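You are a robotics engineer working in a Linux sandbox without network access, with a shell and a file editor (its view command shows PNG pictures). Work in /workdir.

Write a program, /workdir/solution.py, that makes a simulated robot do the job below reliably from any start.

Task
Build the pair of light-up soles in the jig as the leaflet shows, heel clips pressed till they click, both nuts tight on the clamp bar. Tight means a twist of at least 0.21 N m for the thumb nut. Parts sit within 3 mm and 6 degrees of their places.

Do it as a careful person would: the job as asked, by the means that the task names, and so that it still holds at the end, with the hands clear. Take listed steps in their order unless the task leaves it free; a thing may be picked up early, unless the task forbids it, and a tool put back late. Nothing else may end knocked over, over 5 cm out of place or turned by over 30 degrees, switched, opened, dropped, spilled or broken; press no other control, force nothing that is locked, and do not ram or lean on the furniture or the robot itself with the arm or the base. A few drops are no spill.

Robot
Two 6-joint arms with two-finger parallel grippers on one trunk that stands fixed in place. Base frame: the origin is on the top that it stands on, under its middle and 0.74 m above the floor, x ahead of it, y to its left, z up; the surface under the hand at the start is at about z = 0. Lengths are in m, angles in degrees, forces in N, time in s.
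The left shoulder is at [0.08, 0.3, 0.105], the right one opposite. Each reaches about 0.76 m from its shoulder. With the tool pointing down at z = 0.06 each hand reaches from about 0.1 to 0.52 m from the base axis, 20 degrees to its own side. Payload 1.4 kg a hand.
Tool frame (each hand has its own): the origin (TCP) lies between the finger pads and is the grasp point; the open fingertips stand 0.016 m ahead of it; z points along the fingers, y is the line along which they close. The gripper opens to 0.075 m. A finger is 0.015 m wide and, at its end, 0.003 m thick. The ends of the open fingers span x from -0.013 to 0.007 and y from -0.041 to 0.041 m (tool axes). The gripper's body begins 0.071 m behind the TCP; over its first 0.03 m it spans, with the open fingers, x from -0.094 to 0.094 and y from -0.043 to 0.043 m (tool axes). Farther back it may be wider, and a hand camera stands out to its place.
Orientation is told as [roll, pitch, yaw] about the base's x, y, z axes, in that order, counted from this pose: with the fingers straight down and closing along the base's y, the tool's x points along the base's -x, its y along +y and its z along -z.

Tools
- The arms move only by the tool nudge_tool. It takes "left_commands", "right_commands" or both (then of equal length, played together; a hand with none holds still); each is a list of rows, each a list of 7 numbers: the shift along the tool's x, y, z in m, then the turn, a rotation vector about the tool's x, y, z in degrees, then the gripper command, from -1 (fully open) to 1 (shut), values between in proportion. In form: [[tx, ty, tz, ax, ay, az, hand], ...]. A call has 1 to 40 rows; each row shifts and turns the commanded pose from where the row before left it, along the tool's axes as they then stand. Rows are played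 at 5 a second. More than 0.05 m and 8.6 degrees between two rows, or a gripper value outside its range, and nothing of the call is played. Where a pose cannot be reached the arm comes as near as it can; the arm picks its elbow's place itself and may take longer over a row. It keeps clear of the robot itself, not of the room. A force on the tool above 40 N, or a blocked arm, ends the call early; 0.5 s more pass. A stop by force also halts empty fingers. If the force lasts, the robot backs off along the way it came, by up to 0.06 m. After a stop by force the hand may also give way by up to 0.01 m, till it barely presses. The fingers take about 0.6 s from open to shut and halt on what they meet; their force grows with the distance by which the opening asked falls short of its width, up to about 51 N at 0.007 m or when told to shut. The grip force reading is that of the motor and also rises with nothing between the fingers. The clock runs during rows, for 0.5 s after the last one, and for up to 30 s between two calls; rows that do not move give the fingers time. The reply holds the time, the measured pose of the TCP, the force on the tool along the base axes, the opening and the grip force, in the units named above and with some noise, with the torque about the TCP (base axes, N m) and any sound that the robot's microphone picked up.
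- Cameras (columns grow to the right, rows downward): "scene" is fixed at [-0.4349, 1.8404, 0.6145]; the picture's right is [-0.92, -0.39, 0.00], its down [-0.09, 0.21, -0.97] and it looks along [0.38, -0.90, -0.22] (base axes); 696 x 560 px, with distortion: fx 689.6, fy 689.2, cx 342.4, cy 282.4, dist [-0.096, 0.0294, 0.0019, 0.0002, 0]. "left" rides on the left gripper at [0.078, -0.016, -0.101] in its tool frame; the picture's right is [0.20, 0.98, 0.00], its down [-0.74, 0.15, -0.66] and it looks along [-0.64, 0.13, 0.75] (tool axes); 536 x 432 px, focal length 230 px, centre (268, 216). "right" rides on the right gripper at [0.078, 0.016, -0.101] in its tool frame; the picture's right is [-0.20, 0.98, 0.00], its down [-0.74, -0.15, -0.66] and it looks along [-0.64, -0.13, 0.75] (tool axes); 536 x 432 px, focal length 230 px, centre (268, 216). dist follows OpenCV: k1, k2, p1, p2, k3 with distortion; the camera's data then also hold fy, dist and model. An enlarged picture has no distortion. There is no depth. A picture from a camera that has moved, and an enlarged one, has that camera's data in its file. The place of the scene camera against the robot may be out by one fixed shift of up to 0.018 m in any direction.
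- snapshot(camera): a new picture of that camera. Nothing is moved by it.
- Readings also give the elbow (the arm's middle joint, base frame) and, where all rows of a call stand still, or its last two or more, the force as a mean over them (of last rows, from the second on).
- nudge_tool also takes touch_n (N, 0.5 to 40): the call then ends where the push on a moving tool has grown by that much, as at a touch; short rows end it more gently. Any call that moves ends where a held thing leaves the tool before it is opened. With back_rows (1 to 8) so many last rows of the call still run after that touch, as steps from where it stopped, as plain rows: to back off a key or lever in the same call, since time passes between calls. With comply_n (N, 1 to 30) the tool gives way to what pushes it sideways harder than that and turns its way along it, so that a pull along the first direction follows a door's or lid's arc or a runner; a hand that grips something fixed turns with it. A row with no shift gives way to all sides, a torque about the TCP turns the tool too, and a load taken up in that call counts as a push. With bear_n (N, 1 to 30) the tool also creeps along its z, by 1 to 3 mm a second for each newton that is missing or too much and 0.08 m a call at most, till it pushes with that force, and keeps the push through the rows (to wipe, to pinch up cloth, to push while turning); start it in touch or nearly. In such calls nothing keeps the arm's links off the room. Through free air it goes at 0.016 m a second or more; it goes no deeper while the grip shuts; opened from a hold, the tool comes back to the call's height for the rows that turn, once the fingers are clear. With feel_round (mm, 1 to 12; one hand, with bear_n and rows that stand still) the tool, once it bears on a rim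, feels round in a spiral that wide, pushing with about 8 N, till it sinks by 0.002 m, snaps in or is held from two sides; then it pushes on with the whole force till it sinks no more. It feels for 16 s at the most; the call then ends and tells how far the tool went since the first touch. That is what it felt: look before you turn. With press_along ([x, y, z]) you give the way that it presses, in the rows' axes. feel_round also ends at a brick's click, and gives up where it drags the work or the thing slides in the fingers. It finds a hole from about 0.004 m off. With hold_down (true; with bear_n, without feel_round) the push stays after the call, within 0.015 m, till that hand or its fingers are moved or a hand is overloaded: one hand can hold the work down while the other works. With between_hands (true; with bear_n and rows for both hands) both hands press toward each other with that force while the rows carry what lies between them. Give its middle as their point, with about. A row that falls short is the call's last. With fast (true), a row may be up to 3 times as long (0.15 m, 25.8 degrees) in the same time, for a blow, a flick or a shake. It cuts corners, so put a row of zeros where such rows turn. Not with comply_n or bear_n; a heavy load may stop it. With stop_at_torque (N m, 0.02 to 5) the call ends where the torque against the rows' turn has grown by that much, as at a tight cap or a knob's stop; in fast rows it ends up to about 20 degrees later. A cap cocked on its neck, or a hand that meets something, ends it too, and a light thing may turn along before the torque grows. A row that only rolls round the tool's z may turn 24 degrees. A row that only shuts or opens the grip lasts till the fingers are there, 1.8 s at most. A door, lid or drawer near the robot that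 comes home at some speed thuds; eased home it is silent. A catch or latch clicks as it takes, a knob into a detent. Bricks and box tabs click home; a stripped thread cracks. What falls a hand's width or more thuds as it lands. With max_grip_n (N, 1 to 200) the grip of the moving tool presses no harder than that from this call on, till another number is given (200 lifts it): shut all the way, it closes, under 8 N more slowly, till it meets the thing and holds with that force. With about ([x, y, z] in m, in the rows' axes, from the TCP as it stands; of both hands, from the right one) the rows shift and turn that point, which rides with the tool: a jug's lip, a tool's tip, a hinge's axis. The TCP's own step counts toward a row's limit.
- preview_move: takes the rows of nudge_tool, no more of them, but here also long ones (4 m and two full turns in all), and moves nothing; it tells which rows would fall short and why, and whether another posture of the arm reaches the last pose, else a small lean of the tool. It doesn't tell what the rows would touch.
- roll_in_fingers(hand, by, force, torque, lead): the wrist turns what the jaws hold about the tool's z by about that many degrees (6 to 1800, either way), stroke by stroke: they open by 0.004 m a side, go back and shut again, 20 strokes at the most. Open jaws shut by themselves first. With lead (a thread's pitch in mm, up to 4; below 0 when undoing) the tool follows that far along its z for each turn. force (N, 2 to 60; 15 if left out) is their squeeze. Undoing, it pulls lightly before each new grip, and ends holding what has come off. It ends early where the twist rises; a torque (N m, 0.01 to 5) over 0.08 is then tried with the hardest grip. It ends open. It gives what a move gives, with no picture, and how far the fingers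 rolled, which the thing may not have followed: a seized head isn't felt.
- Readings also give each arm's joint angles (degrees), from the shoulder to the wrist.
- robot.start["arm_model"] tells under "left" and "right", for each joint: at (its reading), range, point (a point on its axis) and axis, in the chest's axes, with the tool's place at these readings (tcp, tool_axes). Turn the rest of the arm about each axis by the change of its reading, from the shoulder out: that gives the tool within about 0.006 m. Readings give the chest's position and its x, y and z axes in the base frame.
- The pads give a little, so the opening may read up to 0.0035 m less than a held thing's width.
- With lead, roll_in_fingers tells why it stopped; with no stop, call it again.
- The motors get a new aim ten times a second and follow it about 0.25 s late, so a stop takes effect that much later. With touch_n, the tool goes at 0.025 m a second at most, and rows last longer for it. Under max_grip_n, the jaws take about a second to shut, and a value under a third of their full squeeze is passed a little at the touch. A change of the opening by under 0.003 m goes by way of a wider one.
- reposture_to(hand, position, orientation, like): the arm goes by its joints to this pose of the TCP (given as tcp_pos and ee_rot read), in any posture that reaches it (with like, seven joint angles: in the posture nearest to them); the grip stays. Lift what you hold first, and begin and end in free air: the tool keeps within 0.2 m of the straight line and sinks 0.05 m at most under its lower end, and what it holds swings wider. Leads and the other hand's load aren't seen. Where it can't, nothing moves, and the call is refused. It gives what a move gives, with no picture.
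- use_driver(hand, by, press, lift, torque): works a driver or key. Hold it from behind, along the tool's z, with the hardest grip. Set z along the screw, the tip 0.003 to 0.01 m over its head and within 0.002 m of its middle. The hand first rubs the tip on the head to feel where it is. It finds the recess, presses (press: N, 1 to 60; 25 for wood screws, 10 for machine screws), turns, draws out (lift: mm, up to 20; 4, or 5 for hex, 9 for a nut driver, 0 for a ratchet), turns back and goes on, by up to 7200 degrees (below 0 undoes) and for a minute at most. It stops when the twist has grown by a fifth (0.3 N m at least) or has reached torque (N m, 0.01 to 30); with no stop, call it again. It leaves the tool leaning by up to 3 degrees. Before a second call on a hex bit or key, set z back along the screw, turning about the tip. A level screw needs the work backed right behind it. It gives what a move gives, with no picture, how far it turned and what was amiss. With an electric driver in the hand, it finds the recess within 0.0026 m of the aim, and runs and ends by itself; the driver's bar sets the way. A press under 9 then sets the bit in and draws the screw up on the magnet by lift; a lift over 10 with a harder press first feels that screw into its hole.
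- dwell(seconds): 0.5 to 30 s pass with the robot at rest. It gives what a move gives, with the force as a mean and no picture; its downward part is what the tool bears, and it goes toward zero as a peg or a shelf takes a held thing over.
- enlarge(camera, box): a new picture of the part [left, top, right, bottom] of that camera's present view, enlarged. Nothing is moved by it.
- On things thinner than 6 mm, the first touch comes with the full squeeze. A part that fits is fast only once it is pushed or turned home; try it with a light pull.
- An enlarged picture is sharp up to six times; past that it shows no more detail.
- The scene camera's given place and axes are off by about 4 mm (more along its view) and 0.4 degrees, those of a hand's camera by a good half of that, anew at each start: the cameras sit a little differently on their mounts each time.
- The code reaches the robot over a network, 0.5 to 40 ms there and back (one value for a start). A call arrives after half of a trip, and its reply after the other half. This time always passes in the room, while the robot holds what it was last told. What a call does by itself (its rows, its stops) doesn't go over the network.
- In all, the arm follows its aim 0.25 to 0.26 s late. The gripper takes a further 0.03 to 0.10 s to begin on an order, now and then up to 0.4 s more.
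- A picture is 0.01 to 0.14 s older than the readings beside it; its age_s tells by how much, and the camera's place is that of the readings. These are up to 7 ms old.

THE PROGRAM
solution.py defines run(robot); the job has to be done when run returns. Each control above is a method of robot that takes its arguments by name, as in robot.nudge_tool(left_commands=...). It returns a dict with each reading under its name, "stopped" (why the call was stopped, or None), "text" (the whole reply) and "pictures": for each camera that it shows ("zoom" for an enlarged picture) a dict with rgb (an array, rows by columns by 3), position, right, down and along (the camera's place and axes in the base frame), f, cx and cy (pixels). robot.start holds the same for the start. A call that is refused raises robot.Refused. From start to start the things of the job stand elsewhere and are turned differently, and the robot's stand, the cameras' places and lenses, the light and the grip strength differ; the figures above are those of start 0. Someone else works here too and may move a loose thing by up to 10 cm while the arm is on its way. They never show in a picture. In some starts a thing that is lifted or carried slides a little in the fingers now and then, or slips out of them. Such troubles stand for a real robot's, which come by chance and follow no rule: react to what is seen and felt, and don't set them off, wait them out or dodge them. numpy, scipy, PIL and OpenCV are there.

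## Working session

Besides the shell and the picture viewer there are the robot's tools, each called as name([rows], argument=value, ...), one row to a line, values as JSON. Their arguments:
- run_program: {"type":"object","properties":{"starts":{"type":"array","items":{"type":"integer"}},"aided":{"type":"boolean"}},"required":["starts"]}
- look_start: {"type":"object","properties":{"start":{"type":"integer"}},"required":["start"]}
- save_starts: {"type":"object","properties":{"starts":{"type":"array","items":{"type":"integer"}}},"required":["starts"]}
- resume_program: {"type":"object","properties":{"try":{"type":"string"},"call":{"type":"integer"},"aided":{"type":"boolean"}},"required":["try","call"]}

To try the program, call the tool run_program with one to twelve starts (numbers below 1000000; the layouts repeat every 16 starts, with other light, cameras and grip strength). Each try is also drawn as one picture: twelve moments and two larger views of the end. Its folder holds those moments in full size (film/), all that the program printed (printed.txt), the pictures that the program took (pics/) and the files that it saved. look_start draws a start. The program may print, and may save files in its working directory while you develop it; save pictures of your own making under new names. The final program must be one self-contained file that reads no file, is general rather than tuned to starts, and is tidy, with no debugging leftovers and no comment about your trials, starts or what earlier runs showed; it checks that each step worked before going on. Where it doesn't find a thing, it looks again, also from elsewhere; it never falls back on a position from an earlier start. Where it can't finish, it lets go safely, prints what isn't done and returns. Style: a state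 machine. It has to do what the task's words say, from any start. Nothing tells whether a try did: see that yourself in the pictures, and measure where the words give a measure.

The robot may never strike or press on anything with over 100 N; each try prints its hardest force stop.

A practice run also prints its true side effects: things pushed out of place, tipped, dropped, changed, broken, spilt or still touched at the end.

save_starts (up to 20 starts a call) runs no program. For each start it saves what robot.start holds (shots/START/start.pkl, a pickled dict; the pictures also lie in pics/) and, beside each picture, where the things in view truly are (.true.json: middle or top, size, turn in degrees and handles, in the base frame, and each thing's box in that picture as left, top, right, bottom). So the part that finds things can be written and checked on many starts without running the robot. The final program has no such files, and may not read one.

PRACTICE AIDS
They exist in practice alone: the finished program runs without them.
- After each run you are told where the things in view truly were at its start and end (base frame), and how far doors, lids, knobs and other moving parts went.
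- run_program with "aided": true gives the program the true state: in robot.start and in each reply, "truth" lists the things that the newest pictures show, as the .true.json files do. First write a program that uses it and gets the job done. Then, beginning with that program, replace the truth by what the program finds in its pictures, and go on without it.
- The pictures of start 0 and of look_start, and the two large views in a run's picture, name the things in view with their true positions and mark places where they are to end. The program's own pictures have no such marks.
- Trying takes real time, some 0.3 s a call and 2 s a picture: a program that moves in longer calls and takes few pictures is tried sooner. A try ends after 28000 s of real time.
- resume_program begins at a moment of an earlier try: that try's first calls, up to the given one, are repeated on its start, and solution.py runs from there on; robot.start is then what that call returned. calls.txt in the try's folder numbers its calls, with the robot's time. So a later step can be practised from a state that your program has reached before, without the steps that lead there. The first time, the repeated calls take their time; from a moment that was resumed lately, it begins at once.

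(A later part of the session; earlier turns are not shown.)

```bash
cd /workdir; cat src/d_arm.py src/e_hand.py
```

```text
# ---------------------------------------------------------------------------------------- arms
# Poses of a hand are those of its grip frame: the origin lies between the fingertips, z points
# back along the fingers, y is the way they close and x points away from the camera.

GRIP = pose(TOOL_DOWN, (0, 0, 16.3 * MM))
WIDE_OPEN = 75 * MM
JOINTS = [0, 1, 3, 4, 5, 6]
UPRIGHT = np.array([0, 0, 90, 90, 90, 0]) * DEG


class Linkage:
    """The joints of an arm as the robot describes them."""

    def __init__(self, start, hand):
        model, chest = start["arm_model"][hand], np.array(start["chest position"])
        self.zero = np.array(model["at"])[JOINTS] * DEG
        self.limits = np.array(model["range"])[JOINTS] * DEG
        self.points = np.array(model["point"])[JOINTS] + chest
        self.axes = unit(np.array(model["axis"], float)[JOINTS])
        self.end = pose(nearest_rotation(np.transpose(model["tool_axes"])),
                        np.array(model["tcp"]) + chest) @ GRIP
        self.end, self.points, self.axes = self.chain(UPRIGHT)
        self.zero, self.foot = UPRIGHT, self.points[0] * [1, 1, 0]
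        self.senses = np.sign(self.axes[range(6), [2, 1, 1, 1, 0, 2]])
        self.wrist = np.array([self.points[5, 0], self.foot[1], self.points[4, 2]])
        places = np.vstack([self.points[1:4], self.wrist]) - self.foot
        self.shoulder = places[0, 0] + 1j * places[0, 2]
        self.links = np.diff(places[:, 0] + 1j * places[:, 2])

    def chain(self, joints):
        """The grip frame and the joints' points and axes."""
        frame, points, axes = np.eye(4), [], []
        for point, axis, angle in zip(self.points, self.axes, joints - self.zero):
            points.append(apply(frame, point))
            axes.append(frame[:3, :3] @ axis)
            rotation = turn(axis * angle)
            frame = frame @ pose(rotation, point - rotation @ point)
        return frame @ self.end, np.array(points), np.array(axes)

    def slopes(self, joints, point):
        """How a point of the hand shifts and turns with each joint."""
        _, points, axes = self.chain(joints)
        return np.c_[np.cross(axes, point - points), axes].T

    def solve(self, frames):
        """The joint angles, elbow up, for a frame or a stack of them, and whether they exist."""
        rotation = frames[..., :3, :3] @ self.end[:3, :3].T
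        wrist = frames[..., :3, 3] + rotation @ (self.wrist - self.end[:3, 3]) - self.foot
        swing = np.arctan2(wrist[..., 1], wrist[..., 0])
        cos, sin = np.cos(swing)[..., None], np.sin(swing)[..., None]
        ahead = cos * rotation[..., 0, :] + sin * rotation[..., 1, :]
        aside = cos * rotation[..., 1, :] - sin * rotation[..., 0, :]
        pitch = np.arctan2(ahead[..., 2], rotation[..., 2, 2])
        upper, fore, drop = self.links
        span = (np.hypot(wrist[..., 0], wrist[..., 1]) + 1j * wrist[..., 2]
                - drop * np.exp(-1j * pitch) - self.shoulder)
        bend = (abs(upper) ** 2 + abs(span) ** 2 - abs(fore) ** 2) / (2 * abs(upper) * abs(span))
        rise = np.angle(span) + np.arccos(np.clip(bend, -1, 1))
        shoulder = np.angle(upper) - rise
        elbow = np.angle(fore) - np.angle(span - abs(upper) * np.exp(1j * rise))
        joints = UPRIGHT + self.senses * np.stack([
            swing, shoulder, elbow - shoulder, pitch - elbow,
            -np.arcsin(np.clip(aside[..., 2], -1, 1)), np.arctan2(aside[..., 0], aside[..., 1])], -1)
        return joints, np.abs(bend) < 0.99

    def joints_at(self, frame):
        """As `solve`, refined so that `chain` gives the same frame back."""
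        joints = self.solve(frame)[0]
        miss = difference(self.chain(joints)[0], frame)
        return joints + np.linalg.lstsq(self.slopes(joints, frame[:3, 3]), miss, rcond=1e-2)[0]


class Calibration:
    """Learns how far a hand truly is from where the motors say, from things seen lying level.

    The unknowns are six joint offsets, the give of four joints under the arm's weight, the height
    and tilt of the arm's foot, a shift and turn of the hand, and the place and yaw of each
    landmark: a thing that has not moved between its sightings.
    """
    OFFSETS, GIVE, FOOT, HAND = slice(0, 6), slice(6, 10), slice(10, 13), slice(13, 19)
    PLAY = np.array([0.1, 0.05, 0.05, 0.08, 0.08, 0.08]) * DEG

    def __init__(self, linkage):
        self.linkage, self.landmarks, self.anchor = linkage, [], np.eye(4)
        self.values = np.r_[np.zeros(6), np.array([0.07, 0, 0.65, 0.7]) * DEG,
                            -2 * MM, 0, -0.7 * DEG, np.zeros(6)]
        self.spread = np.diag(np.square(np.r_[
            np.array([0.3, 0.7, 0.8, 3, 2, 2, 0.08, 0.15, 0.15, 0.25]) * DEG,
            3 * MM, 0.5 * DEG, 0.8 * DEG, np.array([1, 1, 1]) * MM, np.full(3, 0.3 * DEG)]))

    def torques(self, joints):
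        frame, points, axes = self.linkage.chain(joints)
        masses = np.array([points[2], points[3], apply(frame, [0, 0, 0.106])])
        weights = np.array([[0.7, 0.4, 1], [0, 0.4, 1], [0, 0, 1], [0, 0, 1]])
        levers = weights @ masses - weights.sum(1)[:, None] * points[1:5]
        return np.sum(np.cross(levers, -9.81 * UP) * axes[1:5], 1)

    def errors(self, joints, values):
        return values[self.OFFSETS] + np.r_[0, values[self.GIVE] * self.torques(joints), 0]

    def ends(self, values):
        """What comes before the first joint and after the last one."""
        foot = pose(None, self.linkage.foot)
        lean = moved(np.eye(4), np.r_[0, 0, values[self.FOOT], 0])
        return self.anchor @ foot @ lean @ inverse(foot), moved(np.eye(4), values[self.HAND])

    def true_frame(self, joints, values=None):
        values = self.values if values is None else values
        before, after = self.ends(values)
        return before @ self.linkage.chain(joints + self.errors(joints, values))[0] @ after

    def joints_for(self, frame):
        """The joint readings at which the hand truly has this pose."""
        before, after = self.ends(self.values)
        joints = self.linkage.joints_at(inverse(before) @ frame @ inverse(after))
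        return joints - self.errors(joints - self.values[self.OFFSETS], self.values)

    def room(self, frames):
        """How far the joints, true and as read, stay from their limits at these true poses."""
        before, after = self.ends(self.values)
        joints, reached = self.linkage.solve(inverse(before) @ frames @ inverse(after))
        errors, doubt = self.values[self.OFFSETS], 2 * np.sqrt(np.diag(self.spread)[self.OFFSETS])
        low = self.linkage.limits[:, 0] + np.maximum(errors + doubt, 0)
        high = self.linkage.limits[:, 1] + np.minimum(errors - doubt, 0)
        return np.where(reached, np.minimum(joints - low, high - joints).min(-1), -np.pi)

    def slopes(self, joints, values, point):
        """How a point of the hand truly shifts and turns with each unknown."""
        point = apply(inverse(self.anchor), point)
        by_joint = self.linkage.slopes(joints + self.errors(joints, values), point)
        frame, level = inverse(self.anchor) @ self.true_frame(joints, values), np.eye(3)[:2]
        return np.c_[by_joint, by_joint[:, 1:5] * self.torques(joints), np.r_[UP, 0, 0, 0],
                     np.c_[np.cross(level, point - self.linkage.foot), level].T,
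                     np.r_[frame[:3, :3], np.zeros((3, 3))],
                     np.c_[np.cross(frame[:3, :3].T, point - frame[:3, 3]), frame[:3, :3].T].T,
                     np.zeros((6, 3 * len(self.landmarks)))]

    def slot(self, landmark):
        return self.HAND.stop + 3 * self.landmarks.index(landmark) + np.arange(3)

    def place(self, landmark, height):
        x, y, yaw = self.values[self.slot(landmark)]
        return flat_pose(x, y, height, yaw)

    def forget(self, landmark):
        if landmark in self.landmarks:
            keep = np.delete(np.arange(len(self.values)), self.slot(landmark))
            self.values, self.spread = self.values[keep], self.spread[np.ix_(keep, keep)]
            self.landmarks.remove(landmark)

    def learn(self, joints, seen, spread, height, landmark):
        """Takes in a thing's pose in the grip frame; False if that does not fit what is known."""
        guess = self.true_frame(joints) @ seen
        if landmark not in self.landmarks:
            self.landmarks.append(landmark)
            self.values = np.r_[self.values, guess[:2, 3], yaw_of(guess)]
            self.spread = block_diag(self.spread, 0.01 * np.eye(3))
        slot = self.slot(landmark)
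        axes, play = np.kron(np.eye(2), guess[:3, :3]), self.linkage.slopes(joints, guess[:3, 3])
        noise = (2 * axes @ spread @ axes.T + (play * self.PLAY ** 2) @ play.T
                 + np.diag(np.square([0.3 * MM] * 3 + [0.06 * DEG] * 3)))
        values = self.values
        for _ in range(2):
            frame = self.true_frame(joints, values) @ seen
            x, y, yaw = values[slot]
            yaw = yaw_of(frame) - wrap(yaw_of(frame) - yaw, np.pi)
            slopes = self.slopes(joints, values, frame[:3, 3])
            slopes[[0, 1, 5], slot] = -1
            miss = difference(flat_pose(x, y, height, yaw), frame)
            surprise = slopes @ (values - self.values) - miss
            weight = np.linalg.inv(slopes @ self.spread @ slopes.T + noise)
            gain = self.spread @ slopes.T @ weight
            values = self.values + gain @ surprise
        if surprise @ weight @ surprise > 35:
            return False
        self.values, self.spread = values, self.spread - gain @ slopes @ self.spread
        return True


class Trouble(Exception):
    """A step did not work out; the state machine decides how to go on."""


def finger_sections(gap):
    """Corners of the slices of both fingers, from the tips back, in the grip frame."""
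    slices = [(0, 6, 3), (14, 19, 5.5), (27, 30, 7.6), (68, 70, 26), (80, 80, 30)]
    return [np.array([[(x, side * (gap / MM / 2 + y), z) for x in (-5.8, far) for y in (-1, thick)]
                      for z, far, thick in slices]) * MM for side in (1, -1)]


@functools.lru_cache(maxsize=200)
def hand_points(gap):
    """Points spread over the outside of a hand and its camera, in the grip frame."""
    points = []
    for slices in finger_sections(gap + 3 * MM):
        slices = np.concatenate([slices, (slices[:, :2] + slices[:, 2:]) / 2], 1)
        points += [low + share * (high - low) for low, high in zip(slices, slices[1:])
                   for share in (0, 0.33, 0.67)]
    body = [(x, y, z) for x in (-10, 25, 60, 98) for y in (-65, -20, 20, 65) for z in (87, 160)]
    camera = [(x, y, z) for x, z in ((-97, 103), (-111, 121)) for y in (-42, -20, 0, 20, 42)]
    return np.vstack(points + [np.array(body + camera) * MM])


def told_pose(shot):
    axes = np.transpose([shot["right"], shot["down"], shot["along"]])
    return pose(nearest_rotation(axes), shot["position"])


class View:
    """Pictures that a hand took from one place."""

    def __init__(self, hand, joints):
        self.hand, self.joints, self.pictures = hand, joints, []

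    @property
    def frame(self):
        return self.hand.calibration.true_frame(self.joints)

    @property
    def camera(self):
        return self.frame @ self.hand.mount


class Hand:
    """One arm with its gripper and camera. Poses given to it and by it are true ones."""

    def __init__(self, robot, name):
        self.robot, self.name, self.side = robot, name, 1 if name == "left" else -1
        self.linkage = Linkage(robot.start, name)
        self.calibration = Calibration(self.linkage)
        self.opening, self.bench = WIDE_OPEN, np.array([80.0, 120.0, 130.0])
        self.load = self.hold = None
        self.read(robot.start)
        self.aim = self.reading
        self.mount = self.told_mount = inverse(self.reading) @ told_pose(robot.start["pictures"][name])

    def read(self, reply):
        angles = Rotation.from_euler("xyz", reply[self.name + "_ee_rot"], degrees=True)
        self.reading = pose(angles.as_matrix() @ TOOL_DOWN, reply[self.name + "_tcp_pos"]) @ GRIP
        self.joints = self.linkage.joints_at(self.reading)
        self.gap = reply[self.name + "_finger_gap"]
        self.force = np.array(reply[self.name + "_ft_force"])
        self.reply = reply
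        return reply

    @property
    def frame(self):
        return self.calibration.true_frame(self.joints)

    @property
    def foot(self):
        return apply(self.calibration.anchor, self.linkage.foot)

    def reading_for(self, frame):
        return self.linkage.chain(self.calibration.joints_for(frame))[0]

    def play(self, aims, rest=0, **options):
        """Sends the hand through motor poses in one call and gives the reply."""
        rows = []
        for aim in list(aims) + [aims[-1]] * rest:
            step = GRIP @ inverse(self.aim) @ aim @ inverse(GRIP)
            grip = np.clip(1 - 2 * self.opening / WIDE_OPEN, -1, 1)
            rows.append([float(value) for value in (*step[:3, 3], *turn_vector(step) / DEG, grip)])
            self.aim = aim
        reply = self.read(self.robot.nudge_tool(**{self.name + "_commands": rows}, **options))
        lag = difference(self.aim, self.reading)
        yielded = reply["stopped"] or "bear_n" in options or "comply_n" in options
        if yielded or "out of reach" in reply["text"]:
            self.aim = self.reading
        elif not options:
            self.aim = moved(self.aim, 0.25 * lag)
        return reply

    def follow(self, path, pace, rest):
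        """Plays a dense path of motor poses, easing in and out, at `pace` metres a row."""
        steps = np.array([difference(a, b) for a, b in zip(path, path[1:])])
        lengths = np.maximum(np.linalg.norm(steps[:, :3], axis=1) / pace,
                             np.linalg.norm(steps[:, 3:], axis=1) / min(7 * DEG, pace * 4))
        marks = np.r_[0, np.cumsum(lengths + 1e-9)]
        count = int(marks[-1] * 1.2) + 2
        speeds = np.minimum(np.minimum(np.arange(count), np.arange(count)[::-1]) + 0.7, 2.5)
        speeds = np.ones(count) if count < 14 else speeds
        aims = []
        for mark in np.cumsum(speeds) / speeds.sum() * marks[-1]:
            i = min(np.searchsorted(marks, mark) - 1, len(steps) - 1)
            aims.append(moved(path[i], steps[i] * (mark - marks[i]) / (marks[i + 1] - marks[i])))
        for first in range(0, count, 36):
            reply = self.play(aims[first:first + 36], rest if first + 36 >= count else 0)
            if reply["stopped"]:
                raise Trouble(f"the {self.name} arm was stopped: {reply['stopped']}")
            if "out of reach" in reply["text"]:
                raise Trouble(f"the {self.name} arm fell short of its goal")

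    def travel(self, *frames, pace=30 * MM, rest=2):
        """Goes through poses by even turns of the joints."""
        joints, path = self.linkage.joints_at(self.aim), [self.aim]
        for frame in frames:
            goal = self.calibration.joints_for(frame)
            count = int(np.abs(goal - joints).max() / (4 * DEG)) + 1
            path += [self.linkage.chain(joints + (goal - joints) * (i + 1) / count)[0]
                     for i in range(count)]
            joints = goal
        self.follow(path, pace, rest)

    def slide(self, *frames, pace=12 * MM, rest=1):
        """Goes through poses on straight lines."""
        self.follow([self.aim] + [self.reading_for(frame) for frame in frames], pace, rest)

    def settle(self, frame, level=0.6 * MM, height=0.8 * MM, angle=0.5 * DEG, tries=6):
        """Edges the hand to a pose against the joints' friction."""
        for _ in range(tries):
            miss = difference(self.frame, frame)
            if (np.linalg.norm(miss[:2]) < level and abs(miss[2]) < height
                    and np.linalg.norm(miss[3:]) < angle):
                return
            self.play([moved(self.aim, 0.8 * miss)], rest=1)

    def feel(self, shift, force):
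        """Moves slowly by a shift, but only as far as a touch. Tells whether it touched."""
        count = int(np.linalg.norm(shift) / (3 * MM)) + 1
        aims = [shifted(self.aim, shift * (i + 1) / count) for i in range(count)]
        return bool(self.play(aims, touch_n=force)["stopped"])

    def press(self, force, rows=4, **options):
        """Lets the hand creep along its fingers till it bears on something."""
        for _ in range(4):
            reply = self.play([self.aim] * rows, bear_n=force, **options)
            if reply["stopped"]:
                raise Trouble(f"the {self.name} arm was stopped: {reply['stopped']}")
            if options or self.force @ self.reading[:3, 2] > 0.5 * force:
                break
        return reply

    def release(self, gap):
        """Takes the weight off the load and lets go of it."""
        self.play([self.aim @ flat_pose(0, 0, 2 * MM)])
        self.open(gap)
        self.load = None

    def open(self, gap):
        self.opening = min(gap, WIDE_OPEN)
        self.play([self.aim] * 2)

    def shut(self, force=200):
        self.opening = 0.0
        self.play([self.aim] * 2, max_grip_n=force)

    def picture(self, shot):
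        picture = Picture(shot, self.bench)
        to_camera = inverse(self.mount)
        for slices in finger_sections(self.gap):
            for low, high in zip(slices, slices[1:]):
                picture.cover(apply(to_camera, np.vstack([low, high])), 0.006)
        body = [(x, y, z) for x in (-14, 100) for y in (-75, 75) for z in (75, 120)]
        picture.cover(apply(to_camera, np.array(body) * MM), 0.01)
        return picture

    def view(self):
        shot = self.robot.snapshot(camera=self.name)["pictures"][self.name]
        colour = bench_colour(shot["rgb"])
        self.bench = self.bench if colour is None else colour
        view = View(self, self.linkage.joints_at(told_pose(shot) @ inverse(self.told_mount)))
        view.pictures.append(self.picture(shot))
        return view

    def enlarge(self, view, points):
        """Adds an enlarged picture of some points to a view that was just taken."""
        wide = view.pictures[0]
        pixels = wide.project(apply(inverse(view.camera), points)).clip(0, wide.size)
        size = wide.size * np.clip(((np.ptp(pixels, axis=0) + 24) / wide.size).max(), 0.2, 1)
        corner = np.clip((pixels.min(0) + pixels.max(0) - size) / 2, 0, wide.size - size)
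        box = [int(value) for value in (*corner, *(corner + size))]
        view.pictures.append(
            self.picture(self.robot.enlarge(camera=self.name, box=box)["pictures"]["zoom"]))

    def find_mount(self, views):
        """Learns where the camera truly sits from where it sees the open fingers."""
        pivot, steps = inverse(self.told_mount), []
        for view in views:
            picture = copy.copy(view.pictures[0])
            picture.free = np.ones_like(picture.free)
            fit = fit_edges([picture], [(SHAPES["fingers", 0], pivot)], pivot,
                            [3 * MM] * 3 + [0.15 * DEG] * 3, 5 * MM)
            steps.append(np.r_[fit.support, fit.step])
        best = sorted(steps, key=lambda step: -step[0])[:max(3, len(steps) // 3)]
        self.mount = inverse(pivot @ moved(np.eye(4), np.median(best, 0)[1:]))

    def polar(self, swing, reach, height, lean=0.0):
        """A pose given from the arm's foot; `swing` counts outward, away from the other arm."""
        return (flat_pose(*self.foot, self.side * swing)
                @ pose(turn([0, -lean, 0]), (reach, 0, height)))

    def within_reach(self, frame):
        """The pose, leant outward and rolled back as little as the joints' limits ask for."""
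        outward = unit((frame[:3, 3] - self.foot) * [1, 1, 0])
        roll = self.linkage.solve(frame)[0][5] * self.linkage.senses[5]
        for rolled in (frame, frame @ flat_pose(0, 0, 0, np.clip(roll, -100 * DEG, 100 * DEG) - roll)):
            leant = np.array([moved(rolled, np.r_[0, 0, 0, np.cross(outward, UP) * lean])
                              for lean in np.arange(0, 50, 2) * DEG])
            reached = self.calibration.room(leant) > 1.5 * DEG
            if reached.any():
                return leant[reached.argmax()]
        raise Trouble(f"the {self.name} arm cannot reach {frame[:3, 3].round(2)}")

    def outline(self):
        """Points on the hand and on what it holds, in the grip frame."""
        points = hand_points(round(max(self.gap, self.opening), 3))
        if self.load is None:
            return points
        edges = self.load.shape.edges[::4, :3] * [MM, MM, 0]
        return np.vstack([points, apply(self.hold, edges)])

    def raised(self, frame, height):
        """The pose drawn back along the fingers till hand and load are at a height."""
        for _ in range(2):
            rise = max(0.0, height - apply(frame, self.outline())[:, 2].min())
            frame = self.within_reach(shifted(frame, frame[:3, 2] * rise / frame[2, 2]))
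        return frame

    def drawn_in(self, frame):
        outward = (frame[:3, 3] - self.foot) * [1, 1, 0]
        return self.within_reach(shifted(frame, unit(outward) * min(0, 0.3 - np.linalg.norm(outward))))

    def swept(self, frames):
        """Points that hand and load pass on the way through some poses."""
        joints = [self.linkage.solve(inverse(self.calibration.anchor) @ frame)[0] for frame in frames]
        path = [self.calibration.anchor @ self.linkage.chain(between)[0]
                for start, end in zip(joints, joints[1:])
                for between in np.linspace(start, end, int(np.abs(end - start).max() / (2 * DEG)) + 2)]
        outline = self.outline()
        return np.vstack([apply(frame, outline) for frame in path])
```

```bash
cd /workdir; cat src/f_scene.py src/g_bench.py src/h_plan.py
```

```text
# ------------------------------------------------------------------------------------ the bench

STAND_TOP = 18 * MM
SOLES = ("outsole", "midsole", "insole")
SYMMETRY = {"light module": np.pi, "arch shank": np.pi, "gel pad": np.pi, "clamp bar": np.pi,
            "thumb nut": 10 * DEG}
COUNTS = {"jig": 1, "outsole": 2, "midsole": 2, "insole": 2, "clamp bar": 1, "light module": 2,
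          "arch shank": 2, "gel pad": 2, "heel clip": 2, "thumb nut": 2}
SIGHTINGS = {"outsole": 3, "midsole": 3, "clamp bar": 2, "jig": 4, "insole": 1, "heel clip": 1,
             "gel pad": 1, "light module": 1, "arch shank": 1, "thumb nut": 1}


class Thing:
    """A part or the jig. `seat` is its pose in the jig's frame once it is built in."""

    def __init__(self, name, side, frame, merit=0.0):
        self.name, self.side, self.frame, self.merit = name, side, frame, merit
        self.shape, self.seat, self.lies_level = SHAPES[name, side], None, True

    def corners(self, frame=None):
        outline = self.shape.outline * MM
        points = [np.c_[outline, np.full(len(outline), z)] for z in (0, self.shape.height)]
        return apply(self.frame if frame is None else frame, np.vstack(points))

    def distance(self, point):
        return np.linalg.norm(self.frame[:2, 3] - point[:2])

    def matches(self, other):
        turned = wrap(yaw_of(self.frame) - yaw_of(other.frame), SYMMETRY.get(self.name, 2 * np.pi))
        return (self.name, self.side) == (other.name, other.side) and abs(turned) < 20 * DEG


def sides_of(name):
    return (1, -1) if name in SOLES else (0,)


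def level_of(name, frame):
    """The height of what a loose thing lies on."""
    return STAND_TOP if name == "insole" and frame[2, 3] > STAND_TOP / 2 else 0.0


def shown_share(view, thing):
    points = apply(inverse(view.camera) @ thing.frame, thing.shape.edges[:, :3] * MM)
    return view.pictures[0].shows(view.pictures[0].project(points)).mean()


def measure(view, thing, reach=4 * MM, others=()):
    """Fits a loose thing to a view, starting from its pose; gives the fit and the pose seen."""
    to_camera = inverse(view.camera)
    spread = view.hand.calibration.spread
    tilt = np.clip(2 * np.sqrt(spread[3, 3]), 1.5 * DEG, 4 * DEG)
    start = to_camera @ thing.frame
    fit = fit_edges(view.pictures, [(thing.shape, start)], start,
                    [10 * MM, 10 * MM, tilt * 0.15, tilt, tilt, 8 * DEG], reach,
                    [(other.shape, to_camera @ other.frame) for other in others])
    return fit, view.hand.mount @ fit.change @ start


def take_in(view, thing, fit, seen):
    """Lets a thing that lies level teach the arm, and notes where it is."""
    calibration, level = view.hand.calibration, level_of(thing.name, view.frame @ seen)
    thing.lies_level = calibration.learn(view.joints, seen, fit.spread, level, thing)
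    thing.frame = calibration.place(thing, level) if thing.lies_level else view.frame @ seen
    thing.merit = fit.support


def recognise(view, name, centre, leeway, level=0.0, sides=None, axis=None):
    """The best sighting (thing, fit, pose seen) of a kind of thing near a point, or None."""
    picture, camera, trials = view.pictures[0], view.camera, []
    period = SYMMETRY.get(name, 2 * np.pi)
    for side in sides or sides_of(name):
        shape = SHAPES[name, side]
        step = np.clip(7 * MM / shape.radius, 3 * DEG, 10 * DEG)
        angles = np.arange(0, period, step)
        if axis is not None:
            angles = angles[np.abs(wrap(angles - axis, np.pi)) < 13 * DEG]
        matches = match_outline(picture, camera, shape, centre, level, leeway, angles)
        score, frame = max(matches, key=lambda match: match[0])
        trials.append((score, side, frame))
        turned = [match for match in matches if abs(wrap(yaw_of(match[1]) - yaw_of(frame))) > 2]
        if turned and (name in SOLES or name == "jig"):
            score, frame = max(turned, key=lambda match: match[0])
            trials.append((score, side, frame))
    sightings = []
    for score, side, frame in trials:
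        thing = Thing(name, side, frame)
        if score > 0.25 and shown_share(view, thing) > 0.5:
            fit, seen = measure(view, thing, 7 * MM if thing.shape.radius > 50 * MM else 3 * MM)
            if 0.45 < fit.support < 0.93:
                thing.frame = flat_pose(*(view.frame @ seen)[:2, 3], level, yaw_of(view.frame @ seen))
                fit, seen = max((fit, seen), measure(view, thing), key=lambda pair: pair[0].support)
            sightings.append((thing, fit, seen))
    best = max(sightings, key=lambda sighting: sighting[1].support, default=None)
    return best if best and best[1].support > 0.7 else None


def candidates(view, name):
    """Where a kind of thing may lie in a view: distance, middle and direction of its length."""
    picture, camera, shape = view.pictures[0], view.camera, SHAPES[name, sides_of(name)[0]]
    height = STAND_TOP * (name == "insole") + shape.height * 0.7
    for pixels, bench_around in blobs(picture, shape.colour):
        points = on_plane(picture, camera, pixels[::1 + len(pixels) // 3000], height)[:, :2]
        centre, size, angle = cv2.minAreaRect(points.astype(np.float32))
        distance = np.linalg.norm(centre - camera[:2, 3])
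        fits = 1.1 < max(size) / shape.radius < 2.4 + 20 * MM / shape.radius
        if distance < 0.42 and fits and bench_around > 0.25:
            slender = name in SOLES + ("clamp bar",) and max(size) > 1.7 * min(size)
            axis = (angle + 90 * (size[1] > size[0])) * DEG if slender else None
            yield distance + 0.2 * (not picture.shows(pixels, 3).all()), np.array(centre), axis


def find_all(views, name, repeats=1):
    """The things of a kind that some views show, each measured in the best few of them."""
    shape, things, tried = SHAPES[name, sides_of(name)[0]], [], []
    near = min(shape.radius + 10 * MM, 35 * MM)
    ranked = [(*candidate, view) for view in views for candidate in candidates(view, name)]
    for _, centre, axis, view in sorted(ranked, key=lambda candidate: candidate[0]):
        tries = [found for place, found in tried if np.linalg.norm(place - centre) < near]
        if sum(tries) >= repeats or len(tries) >= repeats + 3:
            continue
        level = STAND_TOP * (name == "insole")
        sighting = recognise(view, name, centre, max(10 * MM, shape.radius / 2), level, axis=axis)
        tried.append((centre, bool(sighting)))
        if sighting:
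            thing, fit, seen = sighting
            thing.frame = view.frame @ seen
            known = next((other for other in things if other.distance(thing.frame[:3, 3]) < near), None)
            if known is None:
                take_in(view, thing, fit, seen)
                things.append(thing)
            elif known.matches(thing):
                view.hand.calibration.learn(view.joints, seen, fit.spread, level, known)
                known.merit = max(known.merit, fit.support)
            elif fit.support > known.merit:
                take_in(view, thing, fit, seen)
                things[things.index(known)] = thing
    return things


def join_worlds(hand, own, common):
    """Shifts and turns one arm's world so that its things fall on those the other arm saw."""
    pairs = [(thing, other) for thing in own for other in common
             if thing.matches(other) and thing.distance(other.frame[:3, 3]) < 50 * MM
             and thing.lies_level and other.lies_level]
    if len(pairs) < 2:
        return
    source, goal = (np.array([complex(*pair[k].frame[:2, 3]) for pair in pairs]) for k in (0, 1))
    weights = np.ones(len(pairs))
    for _ in range(5):
        start, end = np.average(source, weights=weights), np.average(goal, weights=weights)
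        spin = unit_phase(np.sum(weights * (goal - end) * np.conj(source - start)) + 0.003)
        weights = 1 / (1 + (np.abs(end + spin * (source - start) - goal) / (3 * MM)) ** 2)
    shift = end - spin * start
    hand.calibration.anchor = flat_pose(shift.real, shift.imag, 0, np.angle(spin))
    for thing in own:
        thing.frame = hand.calibration.anchor @ thing.frame


def unit_phase(number):
    return number / abs(number)


class Bench:
    """The things of the job and a height map of what else stands on the bench."""
    CELL, CORNER, CELLS = 3 * MM, np.array([-0.05, -1.05]), (310, 700)
    CLUTTER, LEAFLET_SLOPE, LEAFLET_TOP = 50 * MM, 1.5, 0.26

    def __init__(self, things, views):
        self.things = things
        self.jig = next(thing for thing in things if thing.name == "jig")
        grid = self.CORNER + np.stack(np.indices(self.CELLS), -1) * self.CELL
        hidden = np.ones(self.CELLS, np.uint8)
        for view in views:
            picture = view.pictures[0]
            points = apply(inverse(view.camera), np.dstack([grid, np.zeros(self.CELLS)]))
            pixels = picture.project(points).clip(-99, 9000).astype(np.float32)
            bare = cv2.erode(picture.mask("bench") & picture.free, np.ones((3, 3)))
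            close = (points[..., 2] > 0.03) & (np.linalg.norm(points, axis=2) < 0.55)
            hidden[close & (cv2.remap(bare, pixels, None, cv2.INTER_NEAREST) > 0)] = 0
        for thing in things:
            self.paint(hidden, thing.corners(), 0, margin=12 * MM)
        hidden = cv2.morphologyEx(hidden, cv2.MORPH_OPEN, np.ones((3, 3)))
        self.fixed = hidden.astype(np.float32) * self.CLUTTER
        behind = grid - self.jig.frame[:2, 3]
        sheet = cv2.morphologyEx(hidden, cv2.MORPH_OPEN, np.ones((21, 21)))
        sheet = cv2.dilate(sheet, np.ones((13, 13))) & hidden
        sheet &= (behind[..., 0] > 0.1) & (np.abs(behind[..., 1]) < 0.35)
        depth = np.cumsum(np.maximum.accumulate(sheet), 0) * self.CELL
        slope = np.minimum(depth * self.LEAFLET_SLOPE + 4 * MM, self.LEAFLET_TOP)
        self.fixed = np.where(depth > 0, slope, self.fixed).astype(np.float32)
        for thing in things:
            if level_of(thing.name, thing.frame) > 0:
                self.paint(self.fixed, thing.corners(), STAND_TOP - 3 * MM, margin=6 * MM)

    def paint(self, chart, points, value, margin=0.0):
        cells = (points[:, 1::-1] - self.CORNER[::-1]) / self.CELL
        hull = cv2.convexHull(cells.round().astype(np.int32))
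        cv2.fillConvexPoly(chart, hull, float(value))
        cv2.polylines(chart, [hull], True, float(value), max(1, int(2 * margin / self.CELL)))

    def heights(self, without=None):
        """How high things stand over each cell."""
        chart, slabs = self.fixed.copy(), []
        for thing in self.things:
            if thing is not without:
                slabs += [apply(thing.frame, np.c_[loop, np.full(len(loop), top)] * MM)
                          for loop, _, top in thing.shape.layers]
        for slab in sorted(slabs, key=lambda slab: slab[:, 2].max()):
            self.paint(chart, slab, slab[:, 2].max())
        return np.maximum(chart, self.fixed)

    def look_up(self, chart, points):
        cells = ((points[..., :2] - self.CORNER) / self.CELL).round().astype(int)
        cells = cells.clip(0, np.array(self.CELLS) - 1)
        return chart[cells[..., 0], cells[..., 1]]

    def headroom(self, chart, points):
        """How far the lowest of some points stays above what stands under it."""
        return (points[..., 2] - self.look_up(chart, points)).min(-1)

    def elbow_room(self, chart):
        """For each cell the distance to the nearest one that is not bare bench."""
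        return cv2.distanceTransform((chart <= 0).astype(np.uint8), cv2.DIST_L2, 3) * self.CELL


# -------------------------------------------------------------------------------------- grasps

class Grasp:
    """A way to hold a part: the grip frame in the part's frame.

    A `fine` grasp is good for fitting the part; the others serve only to bring it nearer.
    """

    def __init__(self, place, yaw, lean, width, fine, cost):
        x, y, height = place
        height = max(height, 2.5 + 5.5 * abs(np.sin(lean)))
        self.frame = flat_pose(x * MM, y * MM, height * MM, yaw) @ pose(turn([0, -lean, 0]))
        self.width, self.fine = width * MM, fine
        self.cost = cost + (lean / (12 * DEG)) ** 2 + 2 * (lean != 0)


def breadth(outline, yaw, offset=0.0):
    """Where fingers that close across `yaw`, `offset` off the middle, meet an outline."""
    ends = np.vstack([outline, outline[:1]]) @ turn([0, 0, yaw])[:2, :2]
    dense = np.vstack([np.linspace(a, b, int(np.linalg.norm(b - a)) + 2) for a, b in zip(ends, ends[1:])])
    across = dense[np.abs(dense[:, 0] - offset) < 5.5, 1]
    return turn([0, 0, yaw])[:2, :2] @ [offset, (across.max() + across.min()) / 2], np.ptp(across)


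def grasps_of(name, side):
    outline, grasps = SHAPES[name, side].outline, []

    def add(point, height, yaw, width, fine, cost, steepest):
        for lean in np.r_[0, -10, 8:steepest + 1:4] * DEG:
            grasps.append(Grasp((*point, height), yaw, lean, width, fine and lean == 0, cost))

    if name in SOLES:
        height = {"outsole": 3.0, "midsole": 10.0, "insole": -0.5}[name]
        point, width = breadth(outline, 0, -18)
        for yaw in (0, np.pi):
            add(point, height, yaw, width, True, 0, 28)
    elif name == "clamp bar":
        for yaw in (0, np.pi):
            add((0, 0), 3.0, yaw, breadth(outline, 0)[1], True, 0, 20)
    elif name == "heel clip":
        point, width = breadth(outline, 0, 12)
        for yaw in (0, np.pi):
            add(point, 7.0, yaw, width, True, 0, 48)
        wall = outline[:len(outline) // 2]
        for at, along in list(zip(wall, unit(np.gradient(wall, axis=0))))[6:-5:3]:
            middle = at + 1.4 * np.array([-along[1], along[0]])
            for way in (1, -1):
                add(middle, 11.0, np.arctan2(*way * along[::-1]), 2.8, False, 3, 48)
    else:
        for yaw in np.arange(0, 360, 10) * DEG:
            askew = 0 if name == "thumb nut" else abs(wrap(yaw, np.pi / 2)) / DEG
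            width = breadth(outline, yaw)[1]
            add((0, 0), 5.5, yaw, width, askew < 1, (askew > 1) * 2 + askew / 6 + width / 10, 48)
    return grasps


GRASPS = {key: grasps_of(*key) for key in SHAPES if key[0] not in ("jig", "fingers")}


class Move:
    """One hand takes a part with a grasp and puts it at `goal`: its seat or a spot on the bench."""

    def __init__(self, hand, thing, grasp, gap, cost):
        self.hand, self.thing, self.grasp, self.gap, self.cost = hand, thing, grasp, gap, cost
        self.goal, self.final = None, False


class Planner:
    """Chooses the hand, the grasp and, where one move is not enough, a spot to set a part down."""
    BACK_OFF = pose(None, (0, 0, 18 * MM))

    def __init__(self, bench, hands, main):
        self.bench, self.hands, self.main = bench, hands, main

    def room(self, hand, frames):
        room = hand.calibration.room
        return np.minimum(room(frames), room(frames @ self.BACK_OFF))

    def free_gap(self, chart, frame, width):
        """How wide the fingers may open at a pose without the hand touching anything; or None."""
        for spare in (18 * MM, 12 * MM, 8 * MM):
            gap = min(width + spare, WIDE_OPEN)
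            points = hand_points(gap)
            points = np.vstack([points, points + [0, 0, 25 * MM], points + [0, 0, 50 * MM]])
            if self.bench.headroom(chart, apply(frame, points)) > 0:
                return gap
        return None

    def picks(self, hand, thing, chart, grasps):
        """The moves that can begin with one of these grasps, the easiest first."""
        frames = thing.frame @ np.array([grasp.frame for grasp in grasps])
        moves = []
        for grasp, frame, room in zip(grasps, frames, self.room(hand, frames)):
            if room > 1 * DEG:
                gap = self.free_gap(chart, frame, grasp.width)
                if gap:
                    tight = max(0, 16 - (gap - grasp.width) / MM) / 2 + max(0, 4 - room / DEG)
                    moves.append(Move(hand, thing, grasp, gap, grasp.cost + tight))
        return sorted(moves, key=lambda move: move.cost)

    def fitting_grasps(self, thing, seat):
        """The fine grasps with which the main hand can put a part on its seat, and in what pose."""
        period, options = SYMMETRY.get(thing.name, 2 * np.pi), []
        goals = np.array([seat @ flat_pose(0, 0, 0, yaw) for yaw in np.arange(0, 6.28, period)])
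        for grasp in GRASPS[thing.name, thing.side]:
            if grasp.fine:
                frames = goals @ grasp.frame
                roll = np.abs(self.main.linkage.solve(frames)[0][:, 5])
                strain = np.where(self.room(self.main, frames) > 0, roll, np.inf)
                if strain.min() < 112 * DEG:
                    options.append((grasp, goals[strain.argmin()]))
        return options

    def spots(self, thing, chart):
        """Poses on bare bench where a part has room, with what speaks against each."""
        space = self.bench.elbow_room(chart)
        centres = np.stack(np.meshgrid(np.arange(0.14, 0.56, 0.016), np.arange(-0.7, 0.71, 0.016)), -1)
        centres = centres[self.bench.look_up(space, centres) > 22 * MM]
        outline = cv2.convexHull((thing.shape.outline * MM).astype(np.float32))[:, 0]
        outline = outline[::1 + len(outline) // 24]
        frames, costs = [], []
        for yaw in np.arange(0, 2 * np.pi, 15 * DEG):
            frame = flat_pose(0, 0, 0, yaw)
            spare = self.bench.look_up(space, centres[:, None] + outline @ frame[:2, :2].T).min(1)
            fits = spare > 8 * MM
            frames.append(np.tile(frame, (fits.sum(), 1, 1)))
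            frames[-1][:, :2, 3] = centres[fits]
            costs.append(np.maximum(0, 30 - spare[fits] / MM) / 5)
        return np.concatenate(frames), np.concatenate(costs)

    def plan(self, thing, seat):
        chart = self.bench.heights(without=thing)
        options = self.fitting_grasps(thing, seat)
        if not options:
            raise Trouble(f"no hand reaches the place of the {thing.name}")
        direct = self.picks(self.main, thing, chart, [grasp for grasp, _ in options])
        if direct:
            direct[0].goal, direct[0].final = dict(options)[direct[0].grasp], True
            return direct[0]
        spots, costs = self.spots(thing, chart)
        onward = [grasp for grasp, _ in options][::1 + len(options) // 5]
        rooms = np.array([self.room(self.main, spots @ grasp.frame) for grasp in onward])
        handy = (rooms > 5 * DEG).any(0)
        middle = np.array([self.bench.jig.frame[0, 3], 0.25 * self.main.foot[1]])
        costs = costs + 100 * ~handy + np.linalg.norm(spots[:, :2, 3] - middle, axis=1) * (6 + 60 * ~handy)
        choices = []
        for hand in self.hands:
            moves = self.picks(hand, thing, chart, GRASPS[thing.name, thing.side])
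            for move in moves[:6] + moves[6:40:4]:
                reached = np.flatnonzero(self.room(hand, spots @ move.grasp.frame) > 4 * DEG)
                for i in reached[np.argsort(costs[reached])][:600:3]:
                    if self.free_gap(chart, spots[i] @ move.grasp.frame, move.grasp.width) and (
                            not handy[i] or any(
                                room > 5 * DEG and self.free_gap(chart, spots[i] @ grasp.frame, grasp.width)
                                for grasp, room in zip(onward, rooms[:, i]))):
                        move.goal, move.cost = spots[i], move.cost + costs[i]
                        choices.append(move)
                        break
        if not choices:
            raise Trouble(f"no hand can take the {thing.name} from where it lies")
        return min(choices, key=lambda move: move.cost)
```

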